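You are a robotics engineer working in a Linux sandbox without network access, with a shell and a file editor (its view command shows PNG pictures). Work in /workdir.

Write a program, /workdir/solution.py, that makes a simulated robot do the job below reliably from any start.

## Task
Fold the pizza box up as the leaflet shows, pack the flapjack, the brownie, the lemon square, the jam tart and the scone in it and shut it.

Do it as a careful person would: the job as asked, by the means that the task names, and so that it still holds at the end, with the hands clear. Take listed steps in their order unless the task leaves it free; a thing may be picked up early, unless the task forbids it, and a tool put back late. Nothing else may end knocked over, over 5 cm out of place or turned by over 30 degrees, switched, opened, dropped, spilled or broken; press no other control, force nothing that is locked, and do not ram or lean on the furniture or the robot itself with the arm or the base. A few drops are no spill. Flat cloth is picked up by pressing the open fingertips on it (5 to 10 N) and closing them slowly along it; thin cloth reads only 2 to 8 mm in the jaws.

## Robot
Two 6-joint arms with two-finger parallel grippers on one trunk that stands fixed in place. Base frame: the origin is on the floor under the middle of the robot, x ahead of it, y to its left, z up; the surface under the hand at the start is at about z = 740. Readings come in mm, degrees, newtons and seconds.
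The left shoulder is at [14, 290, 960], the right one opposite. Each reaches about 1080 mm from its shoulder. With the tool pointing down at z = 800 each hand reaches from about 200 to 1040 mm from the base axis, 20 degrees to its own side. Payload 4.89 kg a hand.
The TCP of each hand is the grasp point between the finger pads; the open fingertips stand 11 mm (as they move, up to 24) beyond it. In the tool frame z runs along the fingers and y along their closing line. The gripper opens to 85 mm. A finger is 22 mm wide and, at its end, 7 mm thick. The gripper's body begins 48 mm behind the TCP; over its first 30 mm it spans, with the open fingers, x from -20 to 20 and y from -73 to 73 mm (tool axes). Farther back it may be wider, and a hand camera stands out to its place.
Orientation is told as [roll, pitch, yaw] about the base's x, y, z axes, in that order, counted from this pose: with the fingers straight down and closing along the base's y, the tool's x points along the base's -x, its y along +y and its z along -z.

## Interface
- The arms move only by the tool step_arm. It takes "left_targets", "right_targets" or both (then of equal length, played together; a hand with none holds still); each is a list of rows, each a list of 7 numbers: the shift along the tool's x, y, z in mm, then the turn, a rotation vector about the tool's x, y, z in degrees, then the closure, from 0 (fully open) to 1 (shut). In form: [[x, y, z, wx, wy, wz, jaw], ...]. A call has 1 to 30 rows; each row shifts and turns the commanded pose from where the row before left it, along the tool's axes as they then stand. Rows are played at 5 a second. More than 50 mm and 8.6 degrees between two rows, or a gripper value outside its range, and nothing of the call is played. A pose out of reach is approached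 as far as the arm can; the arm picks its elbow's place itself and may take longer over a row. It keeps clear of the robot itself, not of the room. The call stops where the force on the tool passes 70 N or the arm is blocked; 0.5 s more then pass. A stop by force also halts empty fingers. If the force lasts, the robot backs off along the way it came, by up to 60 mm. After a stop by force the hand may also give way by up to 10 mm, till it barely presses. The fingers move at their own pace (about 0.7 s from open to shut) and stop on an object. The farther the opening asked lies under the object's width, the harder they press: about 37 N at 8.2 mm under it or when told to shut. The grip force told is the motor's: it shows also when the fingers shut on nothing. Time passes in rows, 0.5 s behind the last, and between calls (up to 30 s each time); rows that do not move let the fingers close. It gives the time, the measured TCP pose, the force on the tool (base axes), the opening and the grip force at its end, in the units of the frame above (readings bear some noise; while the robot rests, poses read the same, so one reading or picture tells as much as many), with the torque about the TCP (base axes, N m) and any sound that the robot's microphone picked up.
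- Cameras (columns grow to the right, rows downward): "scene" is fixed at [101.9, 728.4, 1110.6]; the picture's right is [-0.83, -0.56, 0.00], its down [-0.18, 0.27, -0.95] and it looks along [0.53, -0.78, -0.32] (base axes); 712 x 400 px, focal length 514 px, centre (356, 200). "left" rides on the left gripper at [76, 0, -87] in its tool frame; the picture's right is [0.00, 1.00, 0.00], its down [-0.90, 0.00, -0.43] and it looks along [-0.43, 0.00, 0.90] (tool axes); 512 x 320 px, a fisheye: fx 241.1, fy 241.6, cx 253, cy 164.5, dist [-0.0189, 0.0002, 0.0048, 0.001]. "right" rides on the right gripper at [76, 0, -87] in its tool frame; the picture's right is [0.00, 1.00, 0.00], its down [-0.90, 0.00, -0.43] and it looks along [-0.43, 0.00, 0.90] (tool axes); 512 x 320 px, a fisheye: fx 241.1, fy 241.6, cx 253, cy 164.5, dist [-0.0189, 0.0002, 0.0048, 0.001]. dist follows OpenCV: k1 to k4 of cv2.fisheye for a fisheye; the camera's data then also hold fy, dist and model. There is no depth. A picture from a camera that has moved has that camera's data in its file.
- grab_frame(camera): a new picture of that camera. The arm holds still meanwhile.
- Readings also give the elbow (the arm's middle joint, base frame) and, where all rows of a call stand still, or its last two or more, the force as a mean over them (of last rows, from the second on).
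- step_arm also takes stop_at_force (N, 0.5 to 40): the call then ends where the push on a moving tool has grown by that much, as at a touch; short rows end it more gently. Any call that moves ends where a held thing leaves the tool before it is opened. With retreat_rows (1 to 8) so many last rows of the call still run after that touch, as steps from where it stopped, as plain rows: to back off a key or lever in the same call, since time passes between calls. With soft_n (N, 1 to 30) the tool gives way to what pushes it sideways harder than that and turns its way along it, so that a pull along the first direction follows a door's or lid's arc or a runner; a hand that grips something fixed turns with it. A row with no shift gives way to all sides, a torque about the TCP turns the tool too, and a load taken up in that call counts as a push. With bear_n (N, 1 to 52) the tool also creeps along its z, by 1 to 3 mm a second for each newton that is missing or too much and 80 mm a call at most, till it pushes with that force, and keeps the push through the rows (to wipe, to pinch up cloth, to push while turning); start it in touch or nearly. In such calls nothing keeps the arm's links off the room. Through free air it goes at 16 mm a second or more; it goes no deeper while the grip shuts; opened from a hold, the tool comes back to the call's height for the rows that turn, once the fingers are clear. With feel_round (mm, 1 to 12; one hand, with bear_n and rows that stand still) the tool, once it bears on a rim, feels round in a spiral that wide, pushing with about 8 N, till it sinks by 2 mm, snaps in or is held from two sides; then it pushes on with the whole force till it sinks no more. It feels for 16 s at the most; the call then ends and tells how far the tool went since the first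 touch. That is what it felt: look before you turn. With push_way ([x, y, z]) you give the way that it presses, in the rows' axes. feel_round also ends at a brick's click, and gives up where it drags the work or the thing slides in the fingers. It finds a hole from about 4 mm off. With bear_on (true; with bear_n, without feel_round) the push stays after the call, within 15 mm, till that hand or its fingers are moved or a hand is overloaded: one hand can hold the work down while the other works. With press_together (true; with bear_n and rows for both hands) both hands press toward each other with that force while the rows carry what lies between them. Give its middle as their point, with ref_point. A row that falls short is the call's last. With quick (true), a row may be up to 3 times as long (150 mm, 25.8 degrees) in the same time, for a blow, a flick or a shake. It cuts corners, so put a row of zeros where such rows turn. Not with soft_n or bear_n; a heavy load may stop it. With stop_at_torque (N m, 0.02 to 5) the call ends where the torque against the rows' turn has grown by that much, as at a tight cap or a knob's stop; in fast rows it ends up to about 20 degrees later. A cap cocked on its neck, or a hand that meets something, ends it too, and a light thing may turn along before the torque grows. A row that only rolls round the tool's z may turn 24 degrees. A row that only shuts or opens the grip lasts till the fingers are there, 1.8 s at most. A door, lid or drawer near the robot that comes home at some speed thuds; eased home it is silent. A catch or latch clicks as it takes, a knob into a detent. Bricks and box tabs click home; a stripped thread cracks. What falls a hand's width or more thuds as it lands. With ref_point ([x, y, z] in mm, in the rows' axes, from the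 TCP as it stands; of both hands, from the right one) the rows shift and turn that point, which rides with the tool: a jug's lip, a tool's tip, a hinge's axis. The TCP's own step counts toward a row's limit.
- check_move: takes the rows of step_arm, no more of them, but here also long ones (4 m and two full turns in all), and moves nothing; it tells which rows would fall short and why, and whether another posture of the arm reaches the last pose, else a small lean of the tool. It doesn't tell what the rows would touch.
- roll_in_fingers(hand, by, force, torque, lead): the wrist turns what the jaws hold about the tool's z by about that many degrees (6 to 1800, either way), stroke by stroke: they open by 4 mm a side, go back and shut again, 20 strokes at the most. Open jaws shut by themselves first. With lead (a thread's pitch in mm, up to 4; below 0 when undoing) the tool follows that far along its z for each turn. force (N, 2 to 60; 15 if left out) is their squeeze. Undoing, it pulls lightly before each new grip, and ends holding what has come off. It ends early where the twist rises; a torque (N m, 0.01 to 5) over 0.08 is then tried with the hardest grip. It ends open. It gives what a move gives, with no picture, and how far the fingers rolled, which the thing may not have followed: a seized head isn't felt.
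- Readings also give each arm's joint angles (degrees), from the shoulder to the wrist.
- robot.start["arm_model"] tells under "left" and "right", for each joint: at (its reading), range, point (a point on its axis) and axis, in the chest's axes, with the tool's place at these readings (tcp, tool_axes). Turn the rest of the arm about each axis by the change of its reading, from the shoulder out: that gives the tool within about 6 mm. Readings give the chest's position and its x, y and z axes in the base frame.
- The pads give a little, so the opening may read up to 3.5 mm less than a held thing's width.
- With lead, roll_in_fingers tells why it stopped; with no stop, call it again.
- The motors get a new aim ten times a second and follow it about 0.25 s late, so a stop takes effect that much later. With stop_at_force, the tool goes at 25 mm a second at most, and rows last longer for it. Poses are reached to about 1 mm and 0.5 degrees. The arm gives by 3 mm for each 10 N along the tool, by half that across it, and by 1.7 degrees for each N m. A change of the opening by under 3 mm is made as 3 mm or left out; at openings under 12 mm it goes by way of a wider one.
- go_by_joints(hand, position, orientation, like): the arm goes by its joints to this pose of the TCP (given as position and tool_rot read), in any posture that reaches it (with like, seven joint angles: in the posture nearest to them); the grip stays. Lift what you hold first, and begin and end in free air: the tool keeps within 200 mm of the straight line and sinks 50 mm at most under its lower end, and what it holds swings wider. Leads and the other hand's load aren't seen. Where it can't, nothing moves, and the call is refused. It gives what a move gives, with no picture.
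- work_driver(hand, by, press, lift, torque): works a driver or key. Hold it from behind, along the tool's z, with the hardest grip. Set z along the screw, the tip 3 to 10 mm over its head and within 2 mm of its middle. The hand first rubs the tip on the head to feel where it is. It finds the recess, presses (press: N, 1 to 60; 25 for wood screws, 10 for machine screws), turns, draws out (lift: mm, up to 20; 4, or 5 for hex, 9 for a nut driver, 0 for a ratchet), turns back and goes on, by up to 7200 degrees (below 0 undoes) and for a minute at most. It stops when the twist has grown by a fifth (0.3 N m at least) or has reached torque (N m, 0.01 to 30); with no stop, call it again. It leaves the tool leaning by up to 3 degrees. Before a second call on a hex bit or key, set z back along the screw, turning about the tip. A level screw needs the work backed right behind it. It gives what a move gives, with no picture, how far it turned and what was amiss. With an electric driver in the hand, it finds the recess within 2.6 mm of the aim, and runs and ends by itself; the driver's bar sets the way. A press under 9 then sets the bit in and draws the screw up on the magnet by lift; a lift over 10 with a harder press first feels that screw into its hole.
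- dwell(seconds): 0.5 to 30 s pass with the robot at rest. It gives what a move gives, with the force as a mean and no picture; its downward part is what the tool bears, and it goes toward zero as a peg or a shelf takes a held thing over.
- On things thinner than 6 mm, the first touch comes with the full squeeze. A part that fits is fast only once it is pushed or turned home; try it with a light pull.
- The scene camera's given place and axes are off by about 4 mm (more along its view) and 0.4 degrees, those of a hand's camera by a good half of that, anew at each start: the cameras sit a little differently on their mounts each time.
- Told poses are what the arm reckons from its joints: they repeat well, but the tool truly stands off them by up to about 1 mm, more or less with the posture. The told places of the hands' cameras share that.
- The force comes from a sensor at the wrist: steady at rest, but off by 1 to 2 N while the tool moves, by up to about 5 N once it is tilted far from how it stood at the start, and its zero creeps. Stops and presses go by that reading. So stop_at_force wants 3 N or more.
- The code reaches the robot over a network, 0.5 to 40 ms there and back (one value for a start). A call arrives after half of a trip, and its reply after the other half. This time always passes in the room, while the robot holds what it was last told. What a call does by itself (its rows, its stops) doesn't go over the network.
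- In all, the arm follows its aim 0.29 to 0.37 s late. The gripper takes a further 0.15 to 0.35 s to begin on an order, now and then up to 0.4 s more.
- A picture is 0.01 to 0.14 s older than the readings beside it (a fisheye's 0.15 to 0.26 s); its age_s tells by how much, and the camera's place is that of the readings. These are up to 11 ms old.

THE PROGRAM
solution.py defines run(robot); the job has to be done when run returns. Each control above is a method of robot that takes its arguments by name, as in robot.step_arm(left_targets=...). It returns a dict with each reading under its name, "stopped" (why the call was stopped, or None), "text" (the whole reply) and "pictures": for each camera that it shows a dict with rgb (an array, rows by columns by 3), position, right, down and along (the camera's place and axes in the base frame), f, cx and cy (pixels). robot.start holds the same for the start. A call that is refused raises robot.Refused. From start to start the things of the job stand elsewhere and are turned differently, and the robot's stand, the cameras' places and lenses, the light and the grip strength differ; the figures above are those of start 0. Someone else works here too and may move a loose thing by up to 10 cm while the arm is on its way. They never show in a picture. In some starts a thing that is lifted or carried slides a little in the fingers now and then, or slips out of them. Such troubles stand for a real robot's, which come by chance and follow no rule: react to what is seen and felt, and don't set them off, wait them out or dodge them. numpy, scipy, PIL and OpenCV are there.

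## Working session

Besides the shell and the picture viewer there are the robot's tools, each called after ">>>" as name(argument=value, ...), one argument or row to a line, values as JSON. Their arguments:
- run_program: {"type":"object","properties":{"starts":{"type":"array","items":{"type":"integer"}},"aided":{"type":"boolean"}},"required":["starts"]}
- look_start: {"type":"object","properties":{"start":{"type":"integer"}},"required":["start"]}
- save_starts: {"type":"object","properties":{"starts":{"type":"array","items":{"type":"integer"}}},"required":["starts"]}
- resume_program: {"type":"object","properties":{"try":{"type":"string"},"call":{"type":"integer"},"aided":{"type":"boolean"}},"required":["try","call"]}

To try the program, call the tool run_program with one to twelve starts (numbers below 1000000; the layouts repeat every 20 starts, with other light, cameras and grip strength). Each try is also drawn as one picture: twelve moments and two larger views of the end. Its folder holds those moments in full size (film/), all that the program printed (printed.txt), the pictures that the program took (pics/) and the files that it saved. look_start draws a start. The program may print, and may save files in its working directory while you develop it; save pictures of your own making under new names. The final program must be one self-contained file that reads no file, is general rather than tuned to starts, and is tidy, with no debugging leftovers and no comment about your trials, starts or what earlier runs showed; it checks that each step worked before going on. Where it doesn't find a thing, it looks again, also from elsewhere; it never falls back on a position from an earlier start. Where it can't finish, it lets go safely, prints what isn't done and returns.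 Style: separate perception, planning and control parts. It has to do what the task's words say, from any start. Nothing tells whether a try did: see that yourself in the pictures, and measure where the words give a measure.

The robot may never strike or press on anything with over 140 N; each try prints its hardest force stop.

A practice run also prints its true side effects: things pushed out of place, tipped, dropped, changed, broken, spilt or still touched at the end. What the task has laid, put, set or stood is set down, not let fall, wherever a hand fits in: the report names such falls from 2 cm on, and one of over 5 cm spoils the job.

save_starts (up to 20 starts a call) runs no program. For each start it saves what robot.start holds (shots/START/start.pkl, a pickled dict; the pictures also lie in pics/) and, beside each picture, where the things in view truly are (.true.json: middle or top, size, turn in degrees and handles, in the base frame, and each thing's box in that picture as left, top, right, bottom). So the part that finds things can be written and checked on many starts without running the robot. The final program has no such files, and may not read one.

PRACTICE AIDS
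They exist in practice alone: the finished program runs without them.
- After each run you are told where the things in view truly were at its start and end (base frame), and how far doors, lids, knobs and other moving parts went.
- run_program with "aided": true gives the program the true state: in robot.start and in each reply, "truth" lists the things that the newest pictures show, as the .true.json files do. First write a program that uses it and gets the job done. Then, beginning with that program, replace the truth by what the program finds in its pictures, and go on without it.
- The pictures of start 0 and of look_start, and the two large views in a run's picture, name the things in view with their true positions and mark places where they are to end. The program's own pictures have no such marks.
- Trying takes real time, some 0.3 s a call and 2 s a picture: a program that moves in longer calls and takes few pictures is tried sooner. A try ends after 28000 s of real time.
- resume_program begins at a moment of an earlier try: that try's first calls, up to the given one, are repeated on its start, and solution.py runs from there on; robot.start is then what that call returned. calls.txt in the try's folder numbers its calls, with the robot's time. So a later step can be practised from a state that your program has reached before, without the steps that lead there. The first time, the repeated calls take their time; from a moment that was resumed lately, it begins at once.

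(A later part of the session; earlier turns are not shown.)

>>> run_program(
  starts=[100,101,104,109,110,113],
  aided=true,
)

```text
start 100: the program ran to its end; ended at 20 s after 21 calls; force stops 0; side effects: none; picture: runs/058_start100/film.png
truly, at the start (base frame, mm): pizza box middle [595.0, 200.0, 741.0], turned -180.0 degrees; flapjack middle [481.0, -405.0, 753.0], turned 116.0 degrees; pizza box inside top [595.0, 198.0, 743.0], turned -180.0 degrees; brownie middle [489.0, -335.0, 754.0], turned 122.0 degrees; lemon square middle [558.0, -349.0, 754.0], turned 128.0 degrees; jam tart middle [567.0, -279.0, 753.0], turned 134.0 degrees; scone middle [636.0, -292.0, 754.0], turned 140.0 degrees; pizza box back wall middle [595.0, 84.0, 741.0], turned to -0.0 degrees (shut 90.0, open 0.0); pizza box lid middle [595.0, -26.0, 741.0], turned to 0.0 degrees (shut 90.0, open 0.0); cake tray middle [543.0, -328.0, 746.0], turned -54.0 degrees; pizza box right back ear middle [485.0, 85.0, 741.0], turned to 0.0 degrees (shut 90.0, open 0.0); pizza box right lid wing middle [494.0, -30.0, 741.0], turned to 0.0 degrees (shut 90.0, open 0.0); pizza box left back ear middle [705.0, 85.0, 741.0], turned to 0.0 degrees (shut 90.0, open 0.0); pizza box left lid wing middle [696.0, -29.0, 741.0], turned to 0.0 degrees (shut 90.0, open 0.0); pizza box right side middle [484.0, 200.0, 741.0], turned to 0.0 degrees (shut 90.0, open 0.0); pizza box lid flap middle [595.0, -132.0, 741.0], turned to 0.0 degrees (shut 90.0, open 0.0)
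truly, at the end (base frame, mm): pizza box middle [595.0, 200.0, 741.0], turned -180.0 degrees; flapjack middle [481.0, -405.0, 753.0], turned 116.0 degrees; pizza box inside top [595.0, 198.0, 743.0], turned -180.0 degrees; brownie middle [489.0, -335.0, 754.0], turned 122.0 degrees; lemon square middle [558.0, -349.0, 754.0], turned 128.0 degrees; jam tart middle [567.0, -279.0, 753.0], turned 134.0 degrees; scone middle [636.0, -292.0, 754.0], turned 140.0 degrees; cake tray middle [543.0, -328.0, 746.0], turned -54.0 degrees; pizza box front wall middle [595.0, 316.0, 741.0], turned to -0.0 degrees (shut 90.0, open 0.0); pizza box wall top middle [595.0, 343.0, 741.0], turned to -0.0 degrees (shut 90.0, open 0.0); pizza box inner wall middle [595.0, 370.0, 741.0], turned to 0.0 degrees (shut 90.0, open 0.0); pizza box left front ear middle [705.0, 317.0, 741.0], turned to -0.0 degrees (shut 90.0, open 0.0); pizza box right front ear middle [484.0, 317.0, 741.0], turned to -0.0 degrees (shut 90.0, open 0.0); pizza box left side middle [706.0, 200.0, 741.0], turned to 0.0 degrees (shut 90.0, open 0.0); pizza box right side middle [484.0, 200.0, 741.0], turned to 0.0 degrees (shut 90.0, open 0.0); pizza box lid flap middle [595.0, -132.0, 741.0], turned to 0.0 degrees (shut 90.0, open 0.0)
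truly, parts that move: pizza box back wall turns from 90 (shut) to 0 (open) degrees: -0 at the start, -0 to -0 on the way, -0 at the end; pizza box lid turns from 90 (shut) to 0 (open) degrees: 0 at the start, 0 to 0 on the way, 0 at the end; pizza box right back ear turns from 90 (shut) to 0 (open) degrees: 0 at the start, 0 to 0 on the way, 0 at the end; pizza box right lid wing turns from 90 (shut) to 0 (open) degrees: 0 at the start, 0 to 0 on the way, 0 at the end; pizza box left back ear turns from 90 (shut) to 0 (open) degrees: 0 at the start, 0 to 0 on the way, 0 at the end; pizza box left lid wing turns from 90 (shut) to 0 (open) degrees: 0 at the start, 0 to 0 on the way, 0 at the end; pizza box right side turns from 90 (shut) to 0 (open) degrees: 0 at the start, 0 to 0 on the way, 0 at the end; pizza box lid flap turns from 90 (shut) to 0 (open) degrees: 0 at the start, 0 to 0 on the way, 0 at the end

start 101: the program ran to its end; ended at 18 s after 21 calls; force stops 0; side effects: none; picture: runs/058_start101/film.png
truly, at the start (base frame, mm): pizza box middle [445.0, 350.0, 741.0], turned 180.0 degrees; flapjack middle [421.0, -116.0, 753.0], turned 45.0 degrees; pizza box inside top [445.0, 348.0, 743.0], turned 180.0 degrees; brownie middle [491.0, -101.0, 754.0], turned 51.0 degrees; lemon square middle [500.0, -171.0, 754.0], turned 57.0 degrees; jam tart middle [569.0, -156.0, 753.0], turned 63.0 degrees; scone middle [579.0, -226.0, 754.0], turned 69.0 degrees; cake tray middle [515.0, -150.0, 746.0], turned -125.0 degrees; box leaflet middle [733.0, 233.0, 873.0], turned -92.0 degrees; pizza box lid flap middle [445.0, 17.0, 741.0], turned to 0.0 degrees (shut 90.0, open 0.0); pizza box left back ear middle [555.0, 234.0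, 741.0], turned to 0.0 degrees (shut 90.0, open 0.0); pizza box left side middle [556.0, 350.0, 741.0], turned to 0.0 degrees (shut 90.0, open 0.0); pizza box back wall middle [445.0, 234.0, 741.0], turned to -0.0 degrees (shut 90.0, open 0.0); pizza box left lid wing middle [546.0, 120.0, 741.0], turned to 0.0 degrees (shut 90.0, open 0.0); pizza box left front ear middle [556.0, 467.0, 741.0], turned to -0.0 degrees (shut 90.0, open 0.0); pizza box lid middle [445.0, 123.0, 741.0], turned to 0.0 degrees (shut 90.0, open 0.0)
truly, at the end (base frame, mm): pizza box middle [445.0, 350.0, 741.0], turned 180.0 degrees; flapjack middle [421.0, -116.0, 753.0], turned 45.0 degrees; pizza box inside top [445.0, 348.0, 743.0], turned 180.0 degrees; brownie middle [491.0, -101.0, 754.0], turned 51.0 degrees; lemon square middle [500.0, -171.0, 754.0], turned 57.0 degrees; jam tart middle [569.0, -156.0, 753.0], turned 63.0 degrees; scone middle [579.0, -226.0, 754.0], turned 69.0 degrees; cake tray middle [515.0, -150.0, 746.0], turned -125.0 degrees; pizza box lid flap middle [445.0, 17.0, 741.0], turned to 0.0 degrees (shut 90.0, open 0.0); pizza box front wall middle [445.0, 465.0, 741.0], turned to -0.0 degrees (shut 90.0, open 0.0); pizza box wall top middle [445.0, 493.0, 741.0], turned to -0.0 degrees (shut 90.0, open 0.0); pizza box inner wall middle [445.0, 520.0, 741.0], turned to 0.0 degrees (shut 90.0, open 0.0); pizza box left front ear middle [556.0, 467.0, 741.0], turned to -0.0 degrees (shut 90.0, open 0.0); pizza box right front ear middle [334.0, 467.0, 741.0], turned to -0.0 degrees (shut 90.0, open 0.0); pizza box lid middle [445.0, 123.0, 741.0], turned to 0.0 degrees (shut 90.0, open 0.0); pizza box right lid wing middle [344.0, 120.0, 741.0], turned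 to 0.0 degrees (shut 90.0, open 0.0)
truly, parts that move: pizza box lid flap turns from 90 (shut) to 0 (open) degrees: 0 at the start, 0 to 0 on the way, 0 at the end; pizza box left back ear turns from 90 (shut) to 0 (open) degrees: 0 at the start, 0 to 0 on the way, 0 at the end; pizza box left side turns from 90 (shut) to 0 (open) degrees: 0 at the start, 0 to 0 on the way, 0 at the end; pizza box back wall turns from 90 (shut) to 0 (open) degrees: -0 at the start, -0 to -0 on the way, -0 at the end; pizza box left lid wing turns from 90 (shut) to 0 (open) degrees: 0 at the start, 0 to 0 on the way, 0 at the end; pizza box left front ear turns from 90 (shut) to 0 (open) degrees: -0 at the start, -0 to -0 on the way, -0 at the end; pizza box lid turns from 90 (shut) to 0 (open) degrees: 0 at the start, 0 to 0 on the way, 0 at the end; pizza box front wall turns from 90 (shut) to 0 (open) degrees: -0 at the start, -0 to -0 on the way, -0 at the end

start 104: the program ran to its end; ended at 20 s after 21 calls; force stops 0; side effects: none; picture: runs/058_start104/film.png
truly, at the start (base frame, mm): pizza box middle [395.0, 150.0, 741.0], turned -180.0 degrees; flapjack middle [579.0, -479.0, 753.0], turned -179.0 degrees; pizza box inside top [395.0, 148.0, 743.0], turned -180.0 degrees; brownie middle [519.0, -442.0, 754.0], turned -173.0 degrees; lemon square middle [560.0, -385.0, 754.0], turned -167.0 degrees; jam tart middle [500.0, -348.0, 753.0], turned -161.0 degrees; scone middle [542.0, -291.0, 754.0], turned -155.0 degrees; box leaflet middle [681.0, 69.0, 873.0], turned -90.0 degrees; cake tray middle [535.0, -390.0, 746.0], turned 11.0 degrees; pizza box left back ear middle [505.0, 35.0, 741.0], turned to 0.0 degrees (shut 90.0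, open 0.0); pizza box left lid wing middle [496.0, -80.0, 741.0], turned to 0.0 degrees (shut 90.0, open 0.0); pizza box left side middle [506.0, 150.0, 741.0], turned to 0.0 degrees (shut 90.0, open 0.0); pizza box back wall middle [395.0, 34.0, 741.0], turned to -0.0 degrees (shut 90.0, open 0.0); pizza box lid middle [395.0, -76.0, 741.0], turned to 0.0 degrees (shut 90.0, open 0.0); pizza box lid flap middle [395.0, -182.0, 741.0], turned to 0.0 degrees (shut 90.0, open 0.0); pizza box left front ear middle [505.0, 267.0, 741.0], turned to -0.0 degrees (shut 90.0, open 0.0)
truly, at the end (base frame, mm): pizza box middle [395.0, 150.0, 741.0], turned -180.0 degrees; flapjack middle [579.0, -479.0, 753.0], turned -179.0 degrees; pizza box inside top [395.0, 148.0, 743.0], turned -180.0 degrees; brownie middle [519.0, -442.0, 754.0], turned -173.0 degrees; lemon square middle [560.0, -385.0, 754.0], turned -167.0 degrees; jam tart middle [500.0, -348.0, 753.0], turned -161.0 degrees; scone middle [542.0, -291.0, 754.0], turned -155.0 degrees; cake tray middle [535.0, -390.0, 746.0], turned 11.0 degrees; pizza box front wall middle [395.0, 266.0, 741.0], turned to -0.0 degrees (shut 90.0, open 0.0); pizza box wall top middle [395.0, 293.0, 741.0], turned to -0.0 degrees (shut 90.0, open 0.0); pizza box inner wall middle [395.0, 320.0, 741.0], turned to 0.0 degrees (shut 90.0, open 0.0); pizza box left front ear middle [505.0, 267.0, 741.0], turned to -0.0 degrees (shut 90.0, open 0.0); pizza box right front ear middle [284.0, 267.0, 741.0], turned to -0.0 degrees (shut 90.0, open 0.0); pizza box left side middle [506.0, 150.0, 741.0], turned to 0.0 degrees (shut 90.0, open 0.0); pizza box right side middle [284.0, 150.0, 741.0], turned to 0.0 degrees (shut 90.0, open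 0.0); pizza box back wall middle [395.0, 34.0, 741.0], turned to -0.0 degrees (shut 90.0, open 0.0)
truly, parts that move: pizza box left back ear turns from 90 (shut) to 0 (open) degrees: 0 at the start, 0 to 0 on the way, 0 at the end; pizza box left lid wing turns from 90 (shut) to 0 (open) degrees: 0 at the start, 0 to 0 on the way, 0 at the end; pizza box left side turns from 90 (shut) to 0 (open) degrees: 0 at the start, 0 to 0 on the way, 0 at the end; pizza box back wall turns from 90 (shut) to 0 (open) degrees: -0 at the start, -0 to -0 on the way, -0 at the end; pizza box lid turns from 90 (shut) to 0 (open) degrees: 0 at the start, 0 to 0 on the way, 0 at the end; pizza box lid flap turns from 90 (shut) to 0 (open) degrees: 0 at the start, 0 to 0 on the way, 0 at the end; pizza box left front ear turns from 90 (shut) to 0 (open) degrees: -0 at the start, -0 to -0 on the way, -0 at the end; pizza box front wall turns from 90 (shut) to 0 (open) degrees: -0 at the start, -0 to -0 on the way, -0 at the end

start 109: the program ran to its end; ended at 19 s after 21 calls; force stops 0; side effects: none; picture: runs/058_start109/film.png
truly, at the start (base frame, mm): pizza box middle [395.0, 300.0, 741.0], turned 180.0 degrees; flapjack middle [417.0, -135.0, 753.0], turned -51.0 degrees; pizza box inside top [395.0, 298.0, 743.0], turned 180.0 degrees; brownie middle [424.0, -205.0, 754.0], turned -45.0 degrees; lemon square middle [353.0, -207.0, 754.0], turned -39.0 degrees; jam tart middle [361.0, -278.0, 753.0], turned -33.0 degrees; scone middle [290.0, -280.0, 754.0], turned -27.0 degrees; box leaflet middle [688.0, 225.0, 873.0], turned -93.0 degrees; pizza box left back ear middle [505.0, 184.0, 741.0], turned to 0.0 degrees (shut 90.0, open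 0.0); pizza box left lid wing middle [496.0, 70.0, 741.0], turned to 0.0 degrees (shut 90.0, open 0.0); cake tray middle [373.0, -224.0, 746.0], turned 139.0 degrees; pizza box back wall middle [395.0, 184.0, 741.0], turned to -0.0 degrees (shut 90.0, open 0.0); pizza box lid middle [395.0, 73.0, 741.0], turned to 0.0 degrees (shut 90.0, open 0.0); pizza box left side middle [506.0, 300.0, 741.0], turned to 0.0 degrees (shut 90.0, open 0.0); pizza box lid flap middle [395.0, -33.0, 741.0], turned to 0.0 degrees (shut 90.0, open 0.0); pizza box right lid wing middle [294.0, 70.0, 741.0], turned to 0.0 degrees (shut 90.0, open 0.0)
truly, at the end (base frame, mm): pizza box middle [395.0, 300.0, 741.0], turned 180.0 degrees; flapjack middle [417.0, -135.0, 753.0], turned -51.0 degrees; pizza box inside top [395.0, 298.0, 743.0], turned 180.0 degrees; brownie middle [424.0, -205.0, 754.0], turned -45.0 degrees; lemon square middle [353.0, -207.0, 754.0], turned -39.0 degrees; jam tart middle [361.0, -278.0, 753.0], turned -33.0 degrees; scone middle [290.0, -280.0, 754.0], turned -27.0 degrees; cake tray middle [373.0, -224.0, 746.0], turned 139.0 degrees; pizza box lid flap middle [395.0, -33.0, 741.0], turned to 0.0 degrees (shut 90.0, open 0.0); pizza box front wall middle [395.0, 415.0, 741.0], turned to -0.0 degrees (shut 90.0, open 0.0); pizza box wall top middle [395.0, 443.0, 741.0], turned to -0.0 degrees (shut 90.0, open 0.0); pizza box inner wall middle [395.0, 470.0, 741.0], turned to 0.0 degrees (shut 90.0, open 0.0); pizza box lid middle [395.0, 73.0, 741.0], turned to 0.0 degrees (shut 90.0, open 0.0); pizza box left front ear middle [506.0, 417.0, 741.0], turned to -0.0 degrees (shut 90.0, open 0.0); pizza box left lid wing middle [496.0, 70.0, 741.0], turned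 to 0.0 degrees (shut 90.0, open 0.0); pizza box right front ear middle [284.0, 417.0, 741.0], turned to -0.0 degrees (shut 90.0, open 0.0)
truly, parts that move: pizza box left back ear turns from 90 (shut) to 0 (open) degrees: 0 at the start, 0 to 0 on the way, 0 at the end; pizza box left lid wing turns from 90 (shut) to 0 (open) degrees: 0 at the start, 0 to 0 on the way, 0 at the end; pizza box back wall turns from 90 (shut) to 0 (open) degrees: -0 at the start, -0 to -0 on the way, -0 at the end; pizza box lid turns from 90 (shut) to 0 (open) degrees: 0 at the start, 0 to 0 on the way, 0 at the end; pizza box left side turns from 90 (shut) to 0 (open) degrees: 0 at the start, 0 to 0 on the way, 0 at the end; pizza box lid flap turns from 90 (shut) to 0 (open) degrees: 0 at the start, 0 to 0 on the way, 0 at the end; pizza box right lid wing turns from 90 (shut) to 0 (open) degrees: 0 at the start, 0 to 0 on the way, 0 at the end; pizza box front wall turns from 90 (shut) to 0 (open) degrees: -0 at the start, -0 to -0 on the way, -0 at the end

start 110: the program ran to its end; ended at 18 s after 15 calls; force stops 0; side effects: none; picture: runs/058_start110/film.png
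truly, at the start (base frame, mm): pizza box middle [445.0, 200.0, 741.0], turned -180.0 degrees; flapjack middle [331.0, -245.0, 753.0], turned -17.0 degrees; pizza box inside top [445.0, 198.0, 743.0], turned -180.0 degrees; brownie middle [376.0, -300.0, 754.0], turned -11.0 degrees; lemon square middle [318.0, -340.0, 754.0], turned -5.0 degrees; jam tart middle [364.0, -395.0, 753.0], turned 1.0 degrees; scone middle [306.0, -436.0, 754.0], turned 7.0 degrees; box leaflet middle [736.0, 46.0, 873.0], turned -93.0 degrees; pizza box left back ear middle [555.0, 85.0, 741.0], turned to 0.0 degrees (shut 90.0, open 0.0); pizza box left lid wing middle [546.0, -30.0, 741.0], turned to 0.0 degrees (shut 90.0, open 0.0); pizza box back wall middle [445.0, 84.0, 741.0], turned to -0.0 degrees (shut 90.0, open 0.0); pizza box lid middle [445.0, -26.0, 741.0], turned to 0.0 degrees (shut 90.0, open 0.0); pizza box left side middle [556.0, 200.0, 741.0], turned to 0.0 degrees (shut 90.0, open 0.0); pizza box lid flap middle [445.0, -132.0, 741.0], turned to 0.0 degrees (shut 90.0, open 0.0); pizza box right lid wing middle [344.0, -30.0, 741.0], turned to 0.0 degrees (shut 90.0, open 0.0); pizza box right back ear middle [335.0, 85.0, 741.0], turned to 0.0 degrees (shut 90.0, open 0.0)
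truly, at the end (base frame, mm): pizza box middle [445.0, 200.0, 741.0], turned -180.0 degrees; flapjack middle [331.0, -245.0, 753.0], turned -17.0 degrees; pizza box inside top [445.0, 198.0, 743.0], turned -180.0 degrees; brownie middle [376.0, -300.0, 754.0], turned -11.0 degrees; lemon square middle [318.0, -340.0, 754.0], turned -5.0 degrees; jam tart middle [364.0, -395.0, 753.0], turned 1.0 degrees; scone middle [306.0, -436.0, 754.0], turned 7.0 degrees; cake tray middle [344.0, -344.0, 746.0], turned 173.0 degrees; pizza box front wall middle [445.0, 316.0, 741.0], turned to -0.0 degrees (shut 90.0, open 0.0); pizza box wall top middle [445.0, 343.0, 741.0], turned to -0.0 degrees (shut 90.0, open 0.0); pizza box inner wall middle [445.0, 370.0, 741.0], turned to 0.0 degrees (shut 90.0, open 0.0); pizza box left front ear middle [555.0, 317.0, 741.0], turned to -0.0 degrees (shut 90.0, open 0.0); pizza box right front ear middle [334.0, 317.0, 741.0], turned to -0.0 degrees (shut 90.0, open 0.0); pizza box lid flap middle [445.0, -132.0, 741.0], turned to 0.0 degrees (shut 90.0, open 0.0); pizza box left side middle [556.0, 200.0, 741.0], turned to 0.0 degrees (shut 90.0, open 0.0); pizza box right side middle [334.0, 200.0, 741.0], turned to 0.0 degrees (shut 90.0, open 0.0)
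truly, parts that move: pizza box left back ear turns from 90 (shut) to 0 (open) degrees: 0 at the start, 0 to 0 on the way, 0 at the end; pizza box left lid wing turns from 90 (shut) to 0 (open) degrees: 0 at the start, 0 to 0 on the way, 0 at the end; pizza box back wall turns from 90 (shut) to 0 (open) degrees: -0 at the start, -0 to -0 on the way, -0 at the end; pizza box lid turns from 90 (shut) to 0 (open) degrees: 0 at the start, 0 to 0 on the way, 0 at the end; pizza box left side turns from 90 (shut) to 0 (open) degrees: 0 at the start, 0 to 0 on the way, 0 at the end; pizza box lid flap turns from 90 (shut) to 0 (open) degrees: 0 at the start, 0 to 0 on the way, 0 at the end; pizza box right lid wing turns from 90 (shut) to 0 (open) degrees: 0 at the start, 0 to 0 on the way, 0 at the end; pizza box right back ear turns from 90 (shut) to 0 (open) degrees: 0 at the start, 0 to 0 on the way, 0 at the end
  NOTE 15 ["right hand out of reach, approached as far as the arm can: row 2 (row 2: the arm would meet the robot's body; short by 14.0 mm and 0.0 degrees)"]
TROUBLE reach

start 113: the program ran to its end; ended at 22 s after 21 calls; force stops 0; side effects: none; picture: runs/058_start113/film.png
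truly, at the start (base frame, mm): pizza box middle [495.0, 300.0, 741.0], turned 180.0 degrees; flapjack middle [688.0, -324.0, 753.0], turned -175.0 degrees; pizza box inside top [495.0, 298.0, 743.0], turned 180.0 degrees; brownie middle [625.0, -291.0, 754.0], turned -169.0 degrees; lemon square middle [663.0, -231.0, 754.0], turned -163.0 degrees; jam tart middle [601.0, -198.0, 753.0], turned -157.0 degrees; scone middle [639.0, -139.0, 754.0], turned -151.0 degrees; pizza box left back ear middle [605.0, 184.0, 741.0], turned to 0.0 degrees (shut 90.0, open 0.0); box leaflet middle [793.0, 192.0, 873.0], turned -95.0 degrees; pizza box left side middle [606.0, 300.0, 741.0], turned to 0.0 degrees (shut 90.0, open 0.0); pizza box back wall middle [495.0, 184.0, 741.0], turned to -0.0 degrees (shut 90.0, open 0.0); pizza box left lid wing middle [596.0, 70.0, 741.0], turned to 0.0 degrees (shut 90.0, open 0.0); pizza box left front ear middle [606.0, 417.0, 741.0], turned to -0.0 degrees (shut 90.0, open 0.0); pizza box lid middle [495.0, 73.0, 741.0], turned to 0.0 degrees (shut 90.0, open 0.0); pizza box front wall middle [495.0, 415.0, 741.0], turned to -0.0 degrees (shut 90.0, open 0.0); pizza box right back ear middle [385.0, 184.0, 741.0], turned to 0.0 degrees (shut 90.0, open 0.0)
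truly, at the end (base frame, mm): pizza box middle [495.0, 300.0, 741.0], turned 180.0 degrees; flapjack middle [688.0, -324.0, 753.0], turned -175.0 degrees; pizza box inside top [495.0, 298.0, 743.0], turned 180.0 degrees; brownie middle [625.0, -291.0, 754.0], turned -169.0 degrees; lemon square middle [663.0, -231.0, 754.0], turned -163.0 degrees; jam tart middle [601.0, -198.0, 753.0], turned -157.0 degrees; scone middle [639.0, -139.0, 754.0], turned -151.0 degrees; cake tray middle [638.0, -238.0, 746.0], turned 15.0 degrees; pizza box front wall middle [495.0, 415.0, 741.0], turned to -0.0 degrees (shut 90.0, open 0.0); pizza box wall top middle [495.0, 443.0, 741.0], turned to -0.0 degrees (shut 90.0, open 0.0); pizza box inner wall middle [495.0, 470.0, 741.0], turned to 0.0 degrees (shut 90.0, open 0.0); pizza box left front ear middle [606.0, 417.0, 741.0], turned to -0.0 degrees (shut 90.0, open 0.0); pizza box right front ear middle [384.0, 417.0, 741.0], turned to -0.0 degrees (shut 90.0, open 0.0); pizza box left side middle [606.0, 300.0, 741.0], turned to 0.0 degrees (shut 90.0, open 0.0); pizza box right side middle [384.0, 300.0, 741.0], turned to 0.0 degrees (shut 90.0, open 0.0); pizza box back wall middle [495.0, 184.0, 741.0], turned to -0.0 degrees (shut 90.0, open 0.0)
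truly, parts that move: pizza box left back ear turns from 90 (shut) to 0 (open) degrees: 0 at the start, 0 to 0 on the way, 0 at the end; pizza box left side turns from 90 (shut) to 0 (open) degrees: 0 at the start, 0 to 0 on the way, 0 at the end; pizza box back wall turns from 90 (shut) to 0 (open) degrees: -0 at the start, -0 to -0 on the way, -0 at the end; pizza box left lid wing turns from 90 (shut) to 0 (open) degrees: 0 at the start, 0 to 0 on the way, 0 at the end; pizza box left front ear turns from 90 (shut) to 0 (open) degrees: -0 at the start, -0 to -0 on the way, -0 at the end; pizza box lid turns from 90 (shut) to 0 (open) degrees: 0 at the start, 0 to 0 on the way, 0 at the end; pizza box front wall turns from 90 (shut) to 0 (open) degrees: -0 at the start, -0 to -0 on the way, -0 at the end; pizza box right back ear turns from 90 (shut) to 0 (open) degrees: 0 at the start, 0 to 0 on the way, 0 at the end
```

```bash
ls /workdir/runs | tail -6; ls /workdir/runs/*start100
```

```text
058_start100
058_start101
058_start104
058_start109
058_start110
058_start113
calls.txt
film
film.png
pics
printed.txt
rec.pkl
solution.py
```

```bash
cd /workdir && ls && ls w && cat w/mk.sh && cat w/cam.py && cat w/ctl.py
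```

```text
__pycache__
pics
runs
shots
solution.py
start0
w
a.py
b.py
c1.py
c2.py
cam.py
ctl.py
d1.py
e1.py
e10.py
e11.py
e12.py
e13.py
e14.py
e15.py
e16.py
e2.py
e3.py
e4.py
e5.py
e6.py
e7.py
e8.py
e9.py
fake.py
fold.py
kin.py
leaf.png
lib0.py
lib1.py
mk.sh
q1.py
q2.py
sc0.png
sc1.png
t.png
top.png
v3.py
#!/bin/bash
cd /workdir/w; cat ctl.py fold.py "$@" > ../solution.py; python3 -m py_compile ../solution.py
import numpy as np,cv2,pickle,json
def project(p,P):
    P=np.asarray(P,float); d=P-np.asarray(p['position'])
    x=d@np.asarray(p['right']); y=d@np.asarray(p['down']); z=d@np.asarray(p['along'])
    if 'dist' in p:
        r=np.hypot(x,y)+1e-9; th=np.arctan2(r,z); k=p['dist']; t2=th*th
        td=th*(1+t2*(k[0]+t2*(k[1]+t2*(k[2]+t2*k[3]))))
        return np.stack([p['f']*td*x/r+p['cx'],p['fy']*td*y/r+p['cy']],-1)
    return np.stack([p['f']*x/z+p['cx'],p['f']*y/z+p['cy']],-1)
def ortho(p,o,u,v,nu,nv):
    U,V=np.meshgrid(np.arange(nu),np.arange(nv))
    P=np.asarray(o,float)+U[...,None]*np.asarray(u,float)+V[...,None]*np.asarray(v,float)
    q=project(p,P).astype(np.float32)
    return cv2.remap(p['rgb'],q[...,0],q[...,1],cv2.INTER_CUBIC),q
import re
import numpy as np, cv2
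from scipy.spatial.transform import Rotation as Rot
np.set_printoptions(precision=1,suppress=True,linewidth=200)
DOWN=np.diag([-1.,1.,-1.]); OPEN=85.3; CARD=2.75
class Trouble(Exception): pass
def sind(a): return np.sin(np.radians(a))
def cosd(a): return np.cos(np.radians(a))
def turn(x=0.,y=0.,z=0.): return Rot.from_rotvec([x,y,z],degrees=True).as_matrix()
def facing(yaw,lean_x=0.,lean_y=0.): return turn(-lean_y,lean_x)@turn(z=yaw)@DOWN
def tip_length(gap): return np.sqrt(57.15**2-(gap/2-6.7)**2)-32.85
class Pose:
    def __init__(s,p,R,gap): s.p=np.array(p,float); s.R=R; s.gap=float(gap)
    def shifted(s,x=0.,y=0.,z=0.,gap=None): return Pose(s.p+[x,y,z],s.R,s.gap if gap is None else gap)
def at_tip(point,R,gap,toward=None):
    side=0. if toward is None else np.sign(R[:,1]@toward)*gap/2
    return Pose(np.array(point,float)-R@[0,side,tip_length(gap)],R,gap)
class Frame:
    def __init__(s,x,y,z,yaw): s.o=np.array([x,y,z],float); s.yaw=yaw; s.R=turn(z=yaw)
    def point(s,p): return s.o+np.asarray(p,float)@s.R.T
    def local(s,p): return (np.asarray(p,float)-s.o)@s.R
    def pose(s,q): return Pose(s.point(q.p),s.R@q.R,q.gap)
    def poses(s,qs): return [s.pose(q) for q in qs]
class Rig:
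    def __init__(s,robot):
        s.robot=robot; s.now=robot.start; s.T={}; s.n=0; s.upd()
        s.aim={h:s.pose(h) for h in ('left','right')}
        for q in s.aim.values():
            if q.gap<2: q.gap=0.
    def upd(s):
        for t in s.now.get('truth') or []: s.T[t['name'].replace('pizza box ','')]=t
    def pose(s,h):
        return Pose(s.now[h+'_position'],Rot.from_euler('xyz',s.now[h+'_tool_rot'],degrees=True).as_matrix()@DOWN,min(OPEN,s.now[h+'_finger_gap']))
    def force(s,h): return np.array(s.now.get(h+'_mean force') or s.now[h+'_ft_force'],float)
    def fine(s,h,path,step,spin):
        out=[]; a=s.aim[h]
        for b in path:
            w=Rot.from_matrix(a.R.T@b.R).as_rotvec(degrees=True)
            n=int(max(1,np.ceil(np.linalg.norm(b.p-a.p)/step-1e-6),np.ceil(np.linalg.norm(w)/spin)))
            out+=[Pose(a.p+(b.p-a.p)*i/n,a.R@turn(*(w*i/n)),b.gap) for i in range(1,n+1)]
            a=b
        return out
    def rows(s,h,poses):
        out=[]; a=s.aim[h]
        for b in poses:
            out.append([*map(float,a.R.T@(b.p-a.p)),*map(float,Rot.from_matrix(a.R.T@b.R).as_rotvec(degrees=True)),float(np.clip(1-b.gap/OPEN,0,1))]); a=b
        s.aim[h]=a
        return out
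    def play(s,paths,step,spin,**opt):
        while any(paths.values()):
            paths={h:s.fine(h,p,step,spin) for h,p in paths.items()}
            n=max(map(len,paths.values()))
            for p in paths.values(): p+=p[-1:]*(n-len(p))
            s.now=s.robot.step_arm(**{h+'_targets':s.rows(h,p[:30]) for h,p in paths.items()},**opt); s.n+=1; s.upd()
            extra=[l for l in s.now['text'].split('\n') if not l.startswith(('left_','right_','chest','clock','left joints','right joints','stops so far'))]
            if extra: print('  NOTE',s.n,[e[:200] for e in extra])
            done=30
            if s.now['stopped']:
                for h in paths: s.sync(h)
                if 'left the tool' in s.now['text']: done=int(re.search(r'row (\d+)',s.now['text'])[1])-1
                elif 'stop_at_force' in opt: return True
                else: raise Trouble('stop')
            if 'out of reach' in s.now['text']: raise Trouble('reach')
            paths={h:p[done:] for h,p in paths.items()}
        return False
    def sync(s,h):
        q=s.pose(h); s.aim[h]=Pose(q.p,q.R,s.aim[h].gap)
    def move(s,h,*path,step=48.,spin=8.4,**opt): return s.play({h:path},step,spin,**opt)
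    def move_both(s,paths,step=48.,spin=8.4,**opt): return s.play(paths,step,spin,**opt)
    def bear(s,h,newtons,rows=3):
        a=s.aim[h]; s.move(h,*[a]*rows,bear_n=newtons,bear_on=True,push_way=[float(v) for v in a.R.T@[0,0,-1]]); s.sync(h)
    # dev
    def shot(s,c,name=None):
        o=s.robot.grab_frame(camera=c); s.now={**s.now,**o}; s.upd(); s.n+=1
        return o['pictures'][c]
    def ang(s):
        seen={t['name'] for t in s.now.get('truth') or []}; out=[]; old=s.__dict__.setdefault('old',{})
        for k,t in sorted(s.T.items()):
            if 'now' in t and abs(t['now']-old.get(k,0))>.9:
                old[k]=t['now']; out.append(''.join(w[0] for w in k.split()).upper().replace('LS','FAR').replace('RS','NEAR')+'=%.0f'%t['now'])
        return ' '.join(out)
    def log(s,tag,h=None):
        b=s.T.get('pizza box',{}); c=b.get('centre',[0,0,0])
        print(s.n,'t%.0f'%s.now['clock'],tag,'' if h is None else 'F%s g%.0f'%(s.force(h),s.now[h+'_finger_gap']),s.ang(),'box',int(c[0]),int(c[1]),b.get('yaw'),b.get('tilt') or '')
    def truebox(s):
        b=s.T['pizza box']; return Frame(b['centre'][0],b['centre'][1],740.,(b['yaw']%360)-180)
```

```bash
cd /workdir && cat w/fold.py
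```

```text
X=np.array([1.,0,0]); Y=np.array([0,1.,0]); Z=np.array([0,0,1.])
class Crease:
    def __init__(s,at,out,width): s.at=np.array([*at,0.]); s.out=np.array(out,float); s.width=width; s.along=np.abs(np.cross(s.out,Z))
    def point(s,u,z,along=0.): return s.at+u*s.out+z*Z+along*s.along
    def tool(s,yaw,lean=4.): return facing(yaw,*(lean*s.out[:2]))
    def finger(s,u,z,along,R,gap=OPEN): return at_tip(s.point(u,z,along),R,gap,s.out)
def pin(rig,box,h,xy,R,N=40):
    q=box.pose(at_tip([*xy,CARD],R,0))
    rig.move(h,q.shifted(z=25),q.shifted(z=8),q.shifted(z=2),q.shifted(z=-3),q.shifted(z=-8))
    rig.bear(h,N,5); rig.log('pin',h)
def unpin(rig,h,z=40):
    rig.sync(h); rig.move(h,rig.aim[h].shifted(z=z)); rig.sync(h)
def pry(rig,box,h,cr,along,R,push,peak):
    F=lambda u,z: box.pose(cr.finger(u,z,along,R))
    def felt():
        q=rig.pose(h); side=np.sign(R[:,1]@cr.out)*OPEN/2
        p=box.local(q.p+q.R@[0,side,tip_length(OPEN)]); return (p-cr.at)@cr.out,p[2]
    w=cr.width; out=box.R@cr.out
    rig.move(h,F(w+4,20),F(w+4,5),F(w+4,5),F(w+4,5)); f0=rig.force(h)
    r=w-push/2.2
    rig.move(h,F(w+4,1),F(w+3,-2),F(w,-2),F(w-3,-2),F(r,-2),F(r,-2)); rig.log('in u=%.1f z=%.1f'%felt(),h)
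    rig.move(h,F(r,1),F(r,4),F(r,4),F(r,4)); rig.log('up u=%.1f z=%.1f'%felt(),h)
    r-=np.clip((push-(rig.force(h)-f0)@out)/2.2,-3,4)
    for a0,a1 in ((5,20),(20,peak)):
        rig.move(h,*[F(r*cosd(a)+0,r*sind(a)) for a in np.linspace(a0,a1,int((a1-a0)/5)+1)]); rig.log('pry u=%.1f z=%.1f'%felt(),h)
    rig.move(h,F(w*cosd(peak)+4,w*sind(peak)),F(w+3,w*sind(peak)-6),F(w+3,8))
def sweep_path(cr,along,R,start,peak,gap=OPEN):
    L=cr.width; r=.72*L; out=[]
    for a in np.linspace(start,peak,int((peak-start)/8)+2):
        if a<90: u,z=L*cosd(a)+1.4*sind(a),min(r,L*sind(a)+1.4-10)
        else: u,z=r*cosd(a)+1.4*sind(a),r*sind(a)+1.4-1.4*cosd(a)
        out.append(cr.finger(u,max(z,3),along,R,gap))
    return out
def ear_path(side,end,R,gap=44,z=27.,x0=96.):
    """inner finger's tip round the ear's crease; a inward of it, b along the flat ear"""
    yh=88. if end>0 else -89.; inward=-side*X
    def P(a,b,g=gap,x=x0):
        tip=np.array([side*(x-a),yh+end*b,z]); return at_tip(tip,R,g,inward)
    lead=18*R[0,2]/R[2,2]*-side
    sweep=[P(-27-2*lead,36),P(-6-lead,38),P(8-lead,35),P(19-lead,24),P(27-lead,10),P(30-lead,-4),P(28,-16),P(26,-22)]
    pinch=lambda g:P(g/2+1.4,-22,g,86.5-z*R[0,2]/R[2,2]*-side)
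    return sweep,pinch
def felt(rig,box,h,cr):
    q=rig.pose(h); side=np.sign(q.R[:,1]@box.R@cr.out)*q.gap/2
    p=box.local(q.p+q.R@[0,side,tip_length(q.gap)]); return (p-cr.at)@cr.out,p[2]
def swing_path(cr,along0,along1,R,peak,start=12.):
    L=cr.width; r=.72*L; out=[]
    for a in np.linspace(start,peak,int((peak-start)/8)+2):
        if a<90: u,z=L*cosd(a)+1.4*sind(a)-np.interp(a,[start,45,70],[6,4,0]),np.clip(L*sind(a)-9,1,r)
        else: u,z=r*cosd(a)+1.4*sind(a),max(3,r*sind(a)+1.4-1.4*cosd(a))
        out.append(cr.finger(u,z,np.interp(a,[55,100],[along0,along1]),R))
    return out
def fold_panel(rig,h,cr,y1,y2,yaw,peak,hold=5):
    box=rig.truebox(); R=cr.tool(yaw); w=cr.width
    rig.move(h,box.pose(cr.finger(w+6,70,y1,R)))
    pry(rig,box,h,cr,y1,R,19,40); rig.log('rest')
    box=rig.truebox(); P=box.poses(swing_path(cr,y1,y2,R,peak))
    rig.move(h,box.pose(cr.finger(w+3,1,y1,R)),P[0],*P,*[P[-1]]*hold); rig.log('peak %.1f %.1f'%felt(rig,box,h,cr),h)
    back=[q for q,a in zip(P,np.linspace(12,peak,len(P))) if a>.59*peak-18][::-2]
    rig.move(h,*back,back[-1].shifted(z=50)); rig.log('rest')
def lid_axes(phi): return np.array([0,cosd(phi),sind(phi)]),np.array([0,-sind(phi),cosd(phi)])
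LID_HINGE=np.array([0,-91.5,49.9])
def astride(phi,gap,alpha,gamma,x=-30.,s=140.):
    along,out=lid_axes(phi); y=-(cosd(alpha)*X+sind(alpha)*out); z=-(cosd(gamma)*(cosd(alpha)*out-sind(alpha)*X)+sind(gamma)*along)
    R=np.column_stack([np.cross(y,z),y,z])
    return at_tip(LID_HINGE+x*X+s*along+(1.4+11*abs(sind(gamma))*cosd(alpha))*out,R,gap,X)
def on_lid(wall,lid,s,n):
    e=lambda a: np.array([-cosd(a),sind(a)])
    return np.array([-91.5,1.4])+48.5*e(wall)+s*e(wall+lid)+n*e(wall+lid+90)
```

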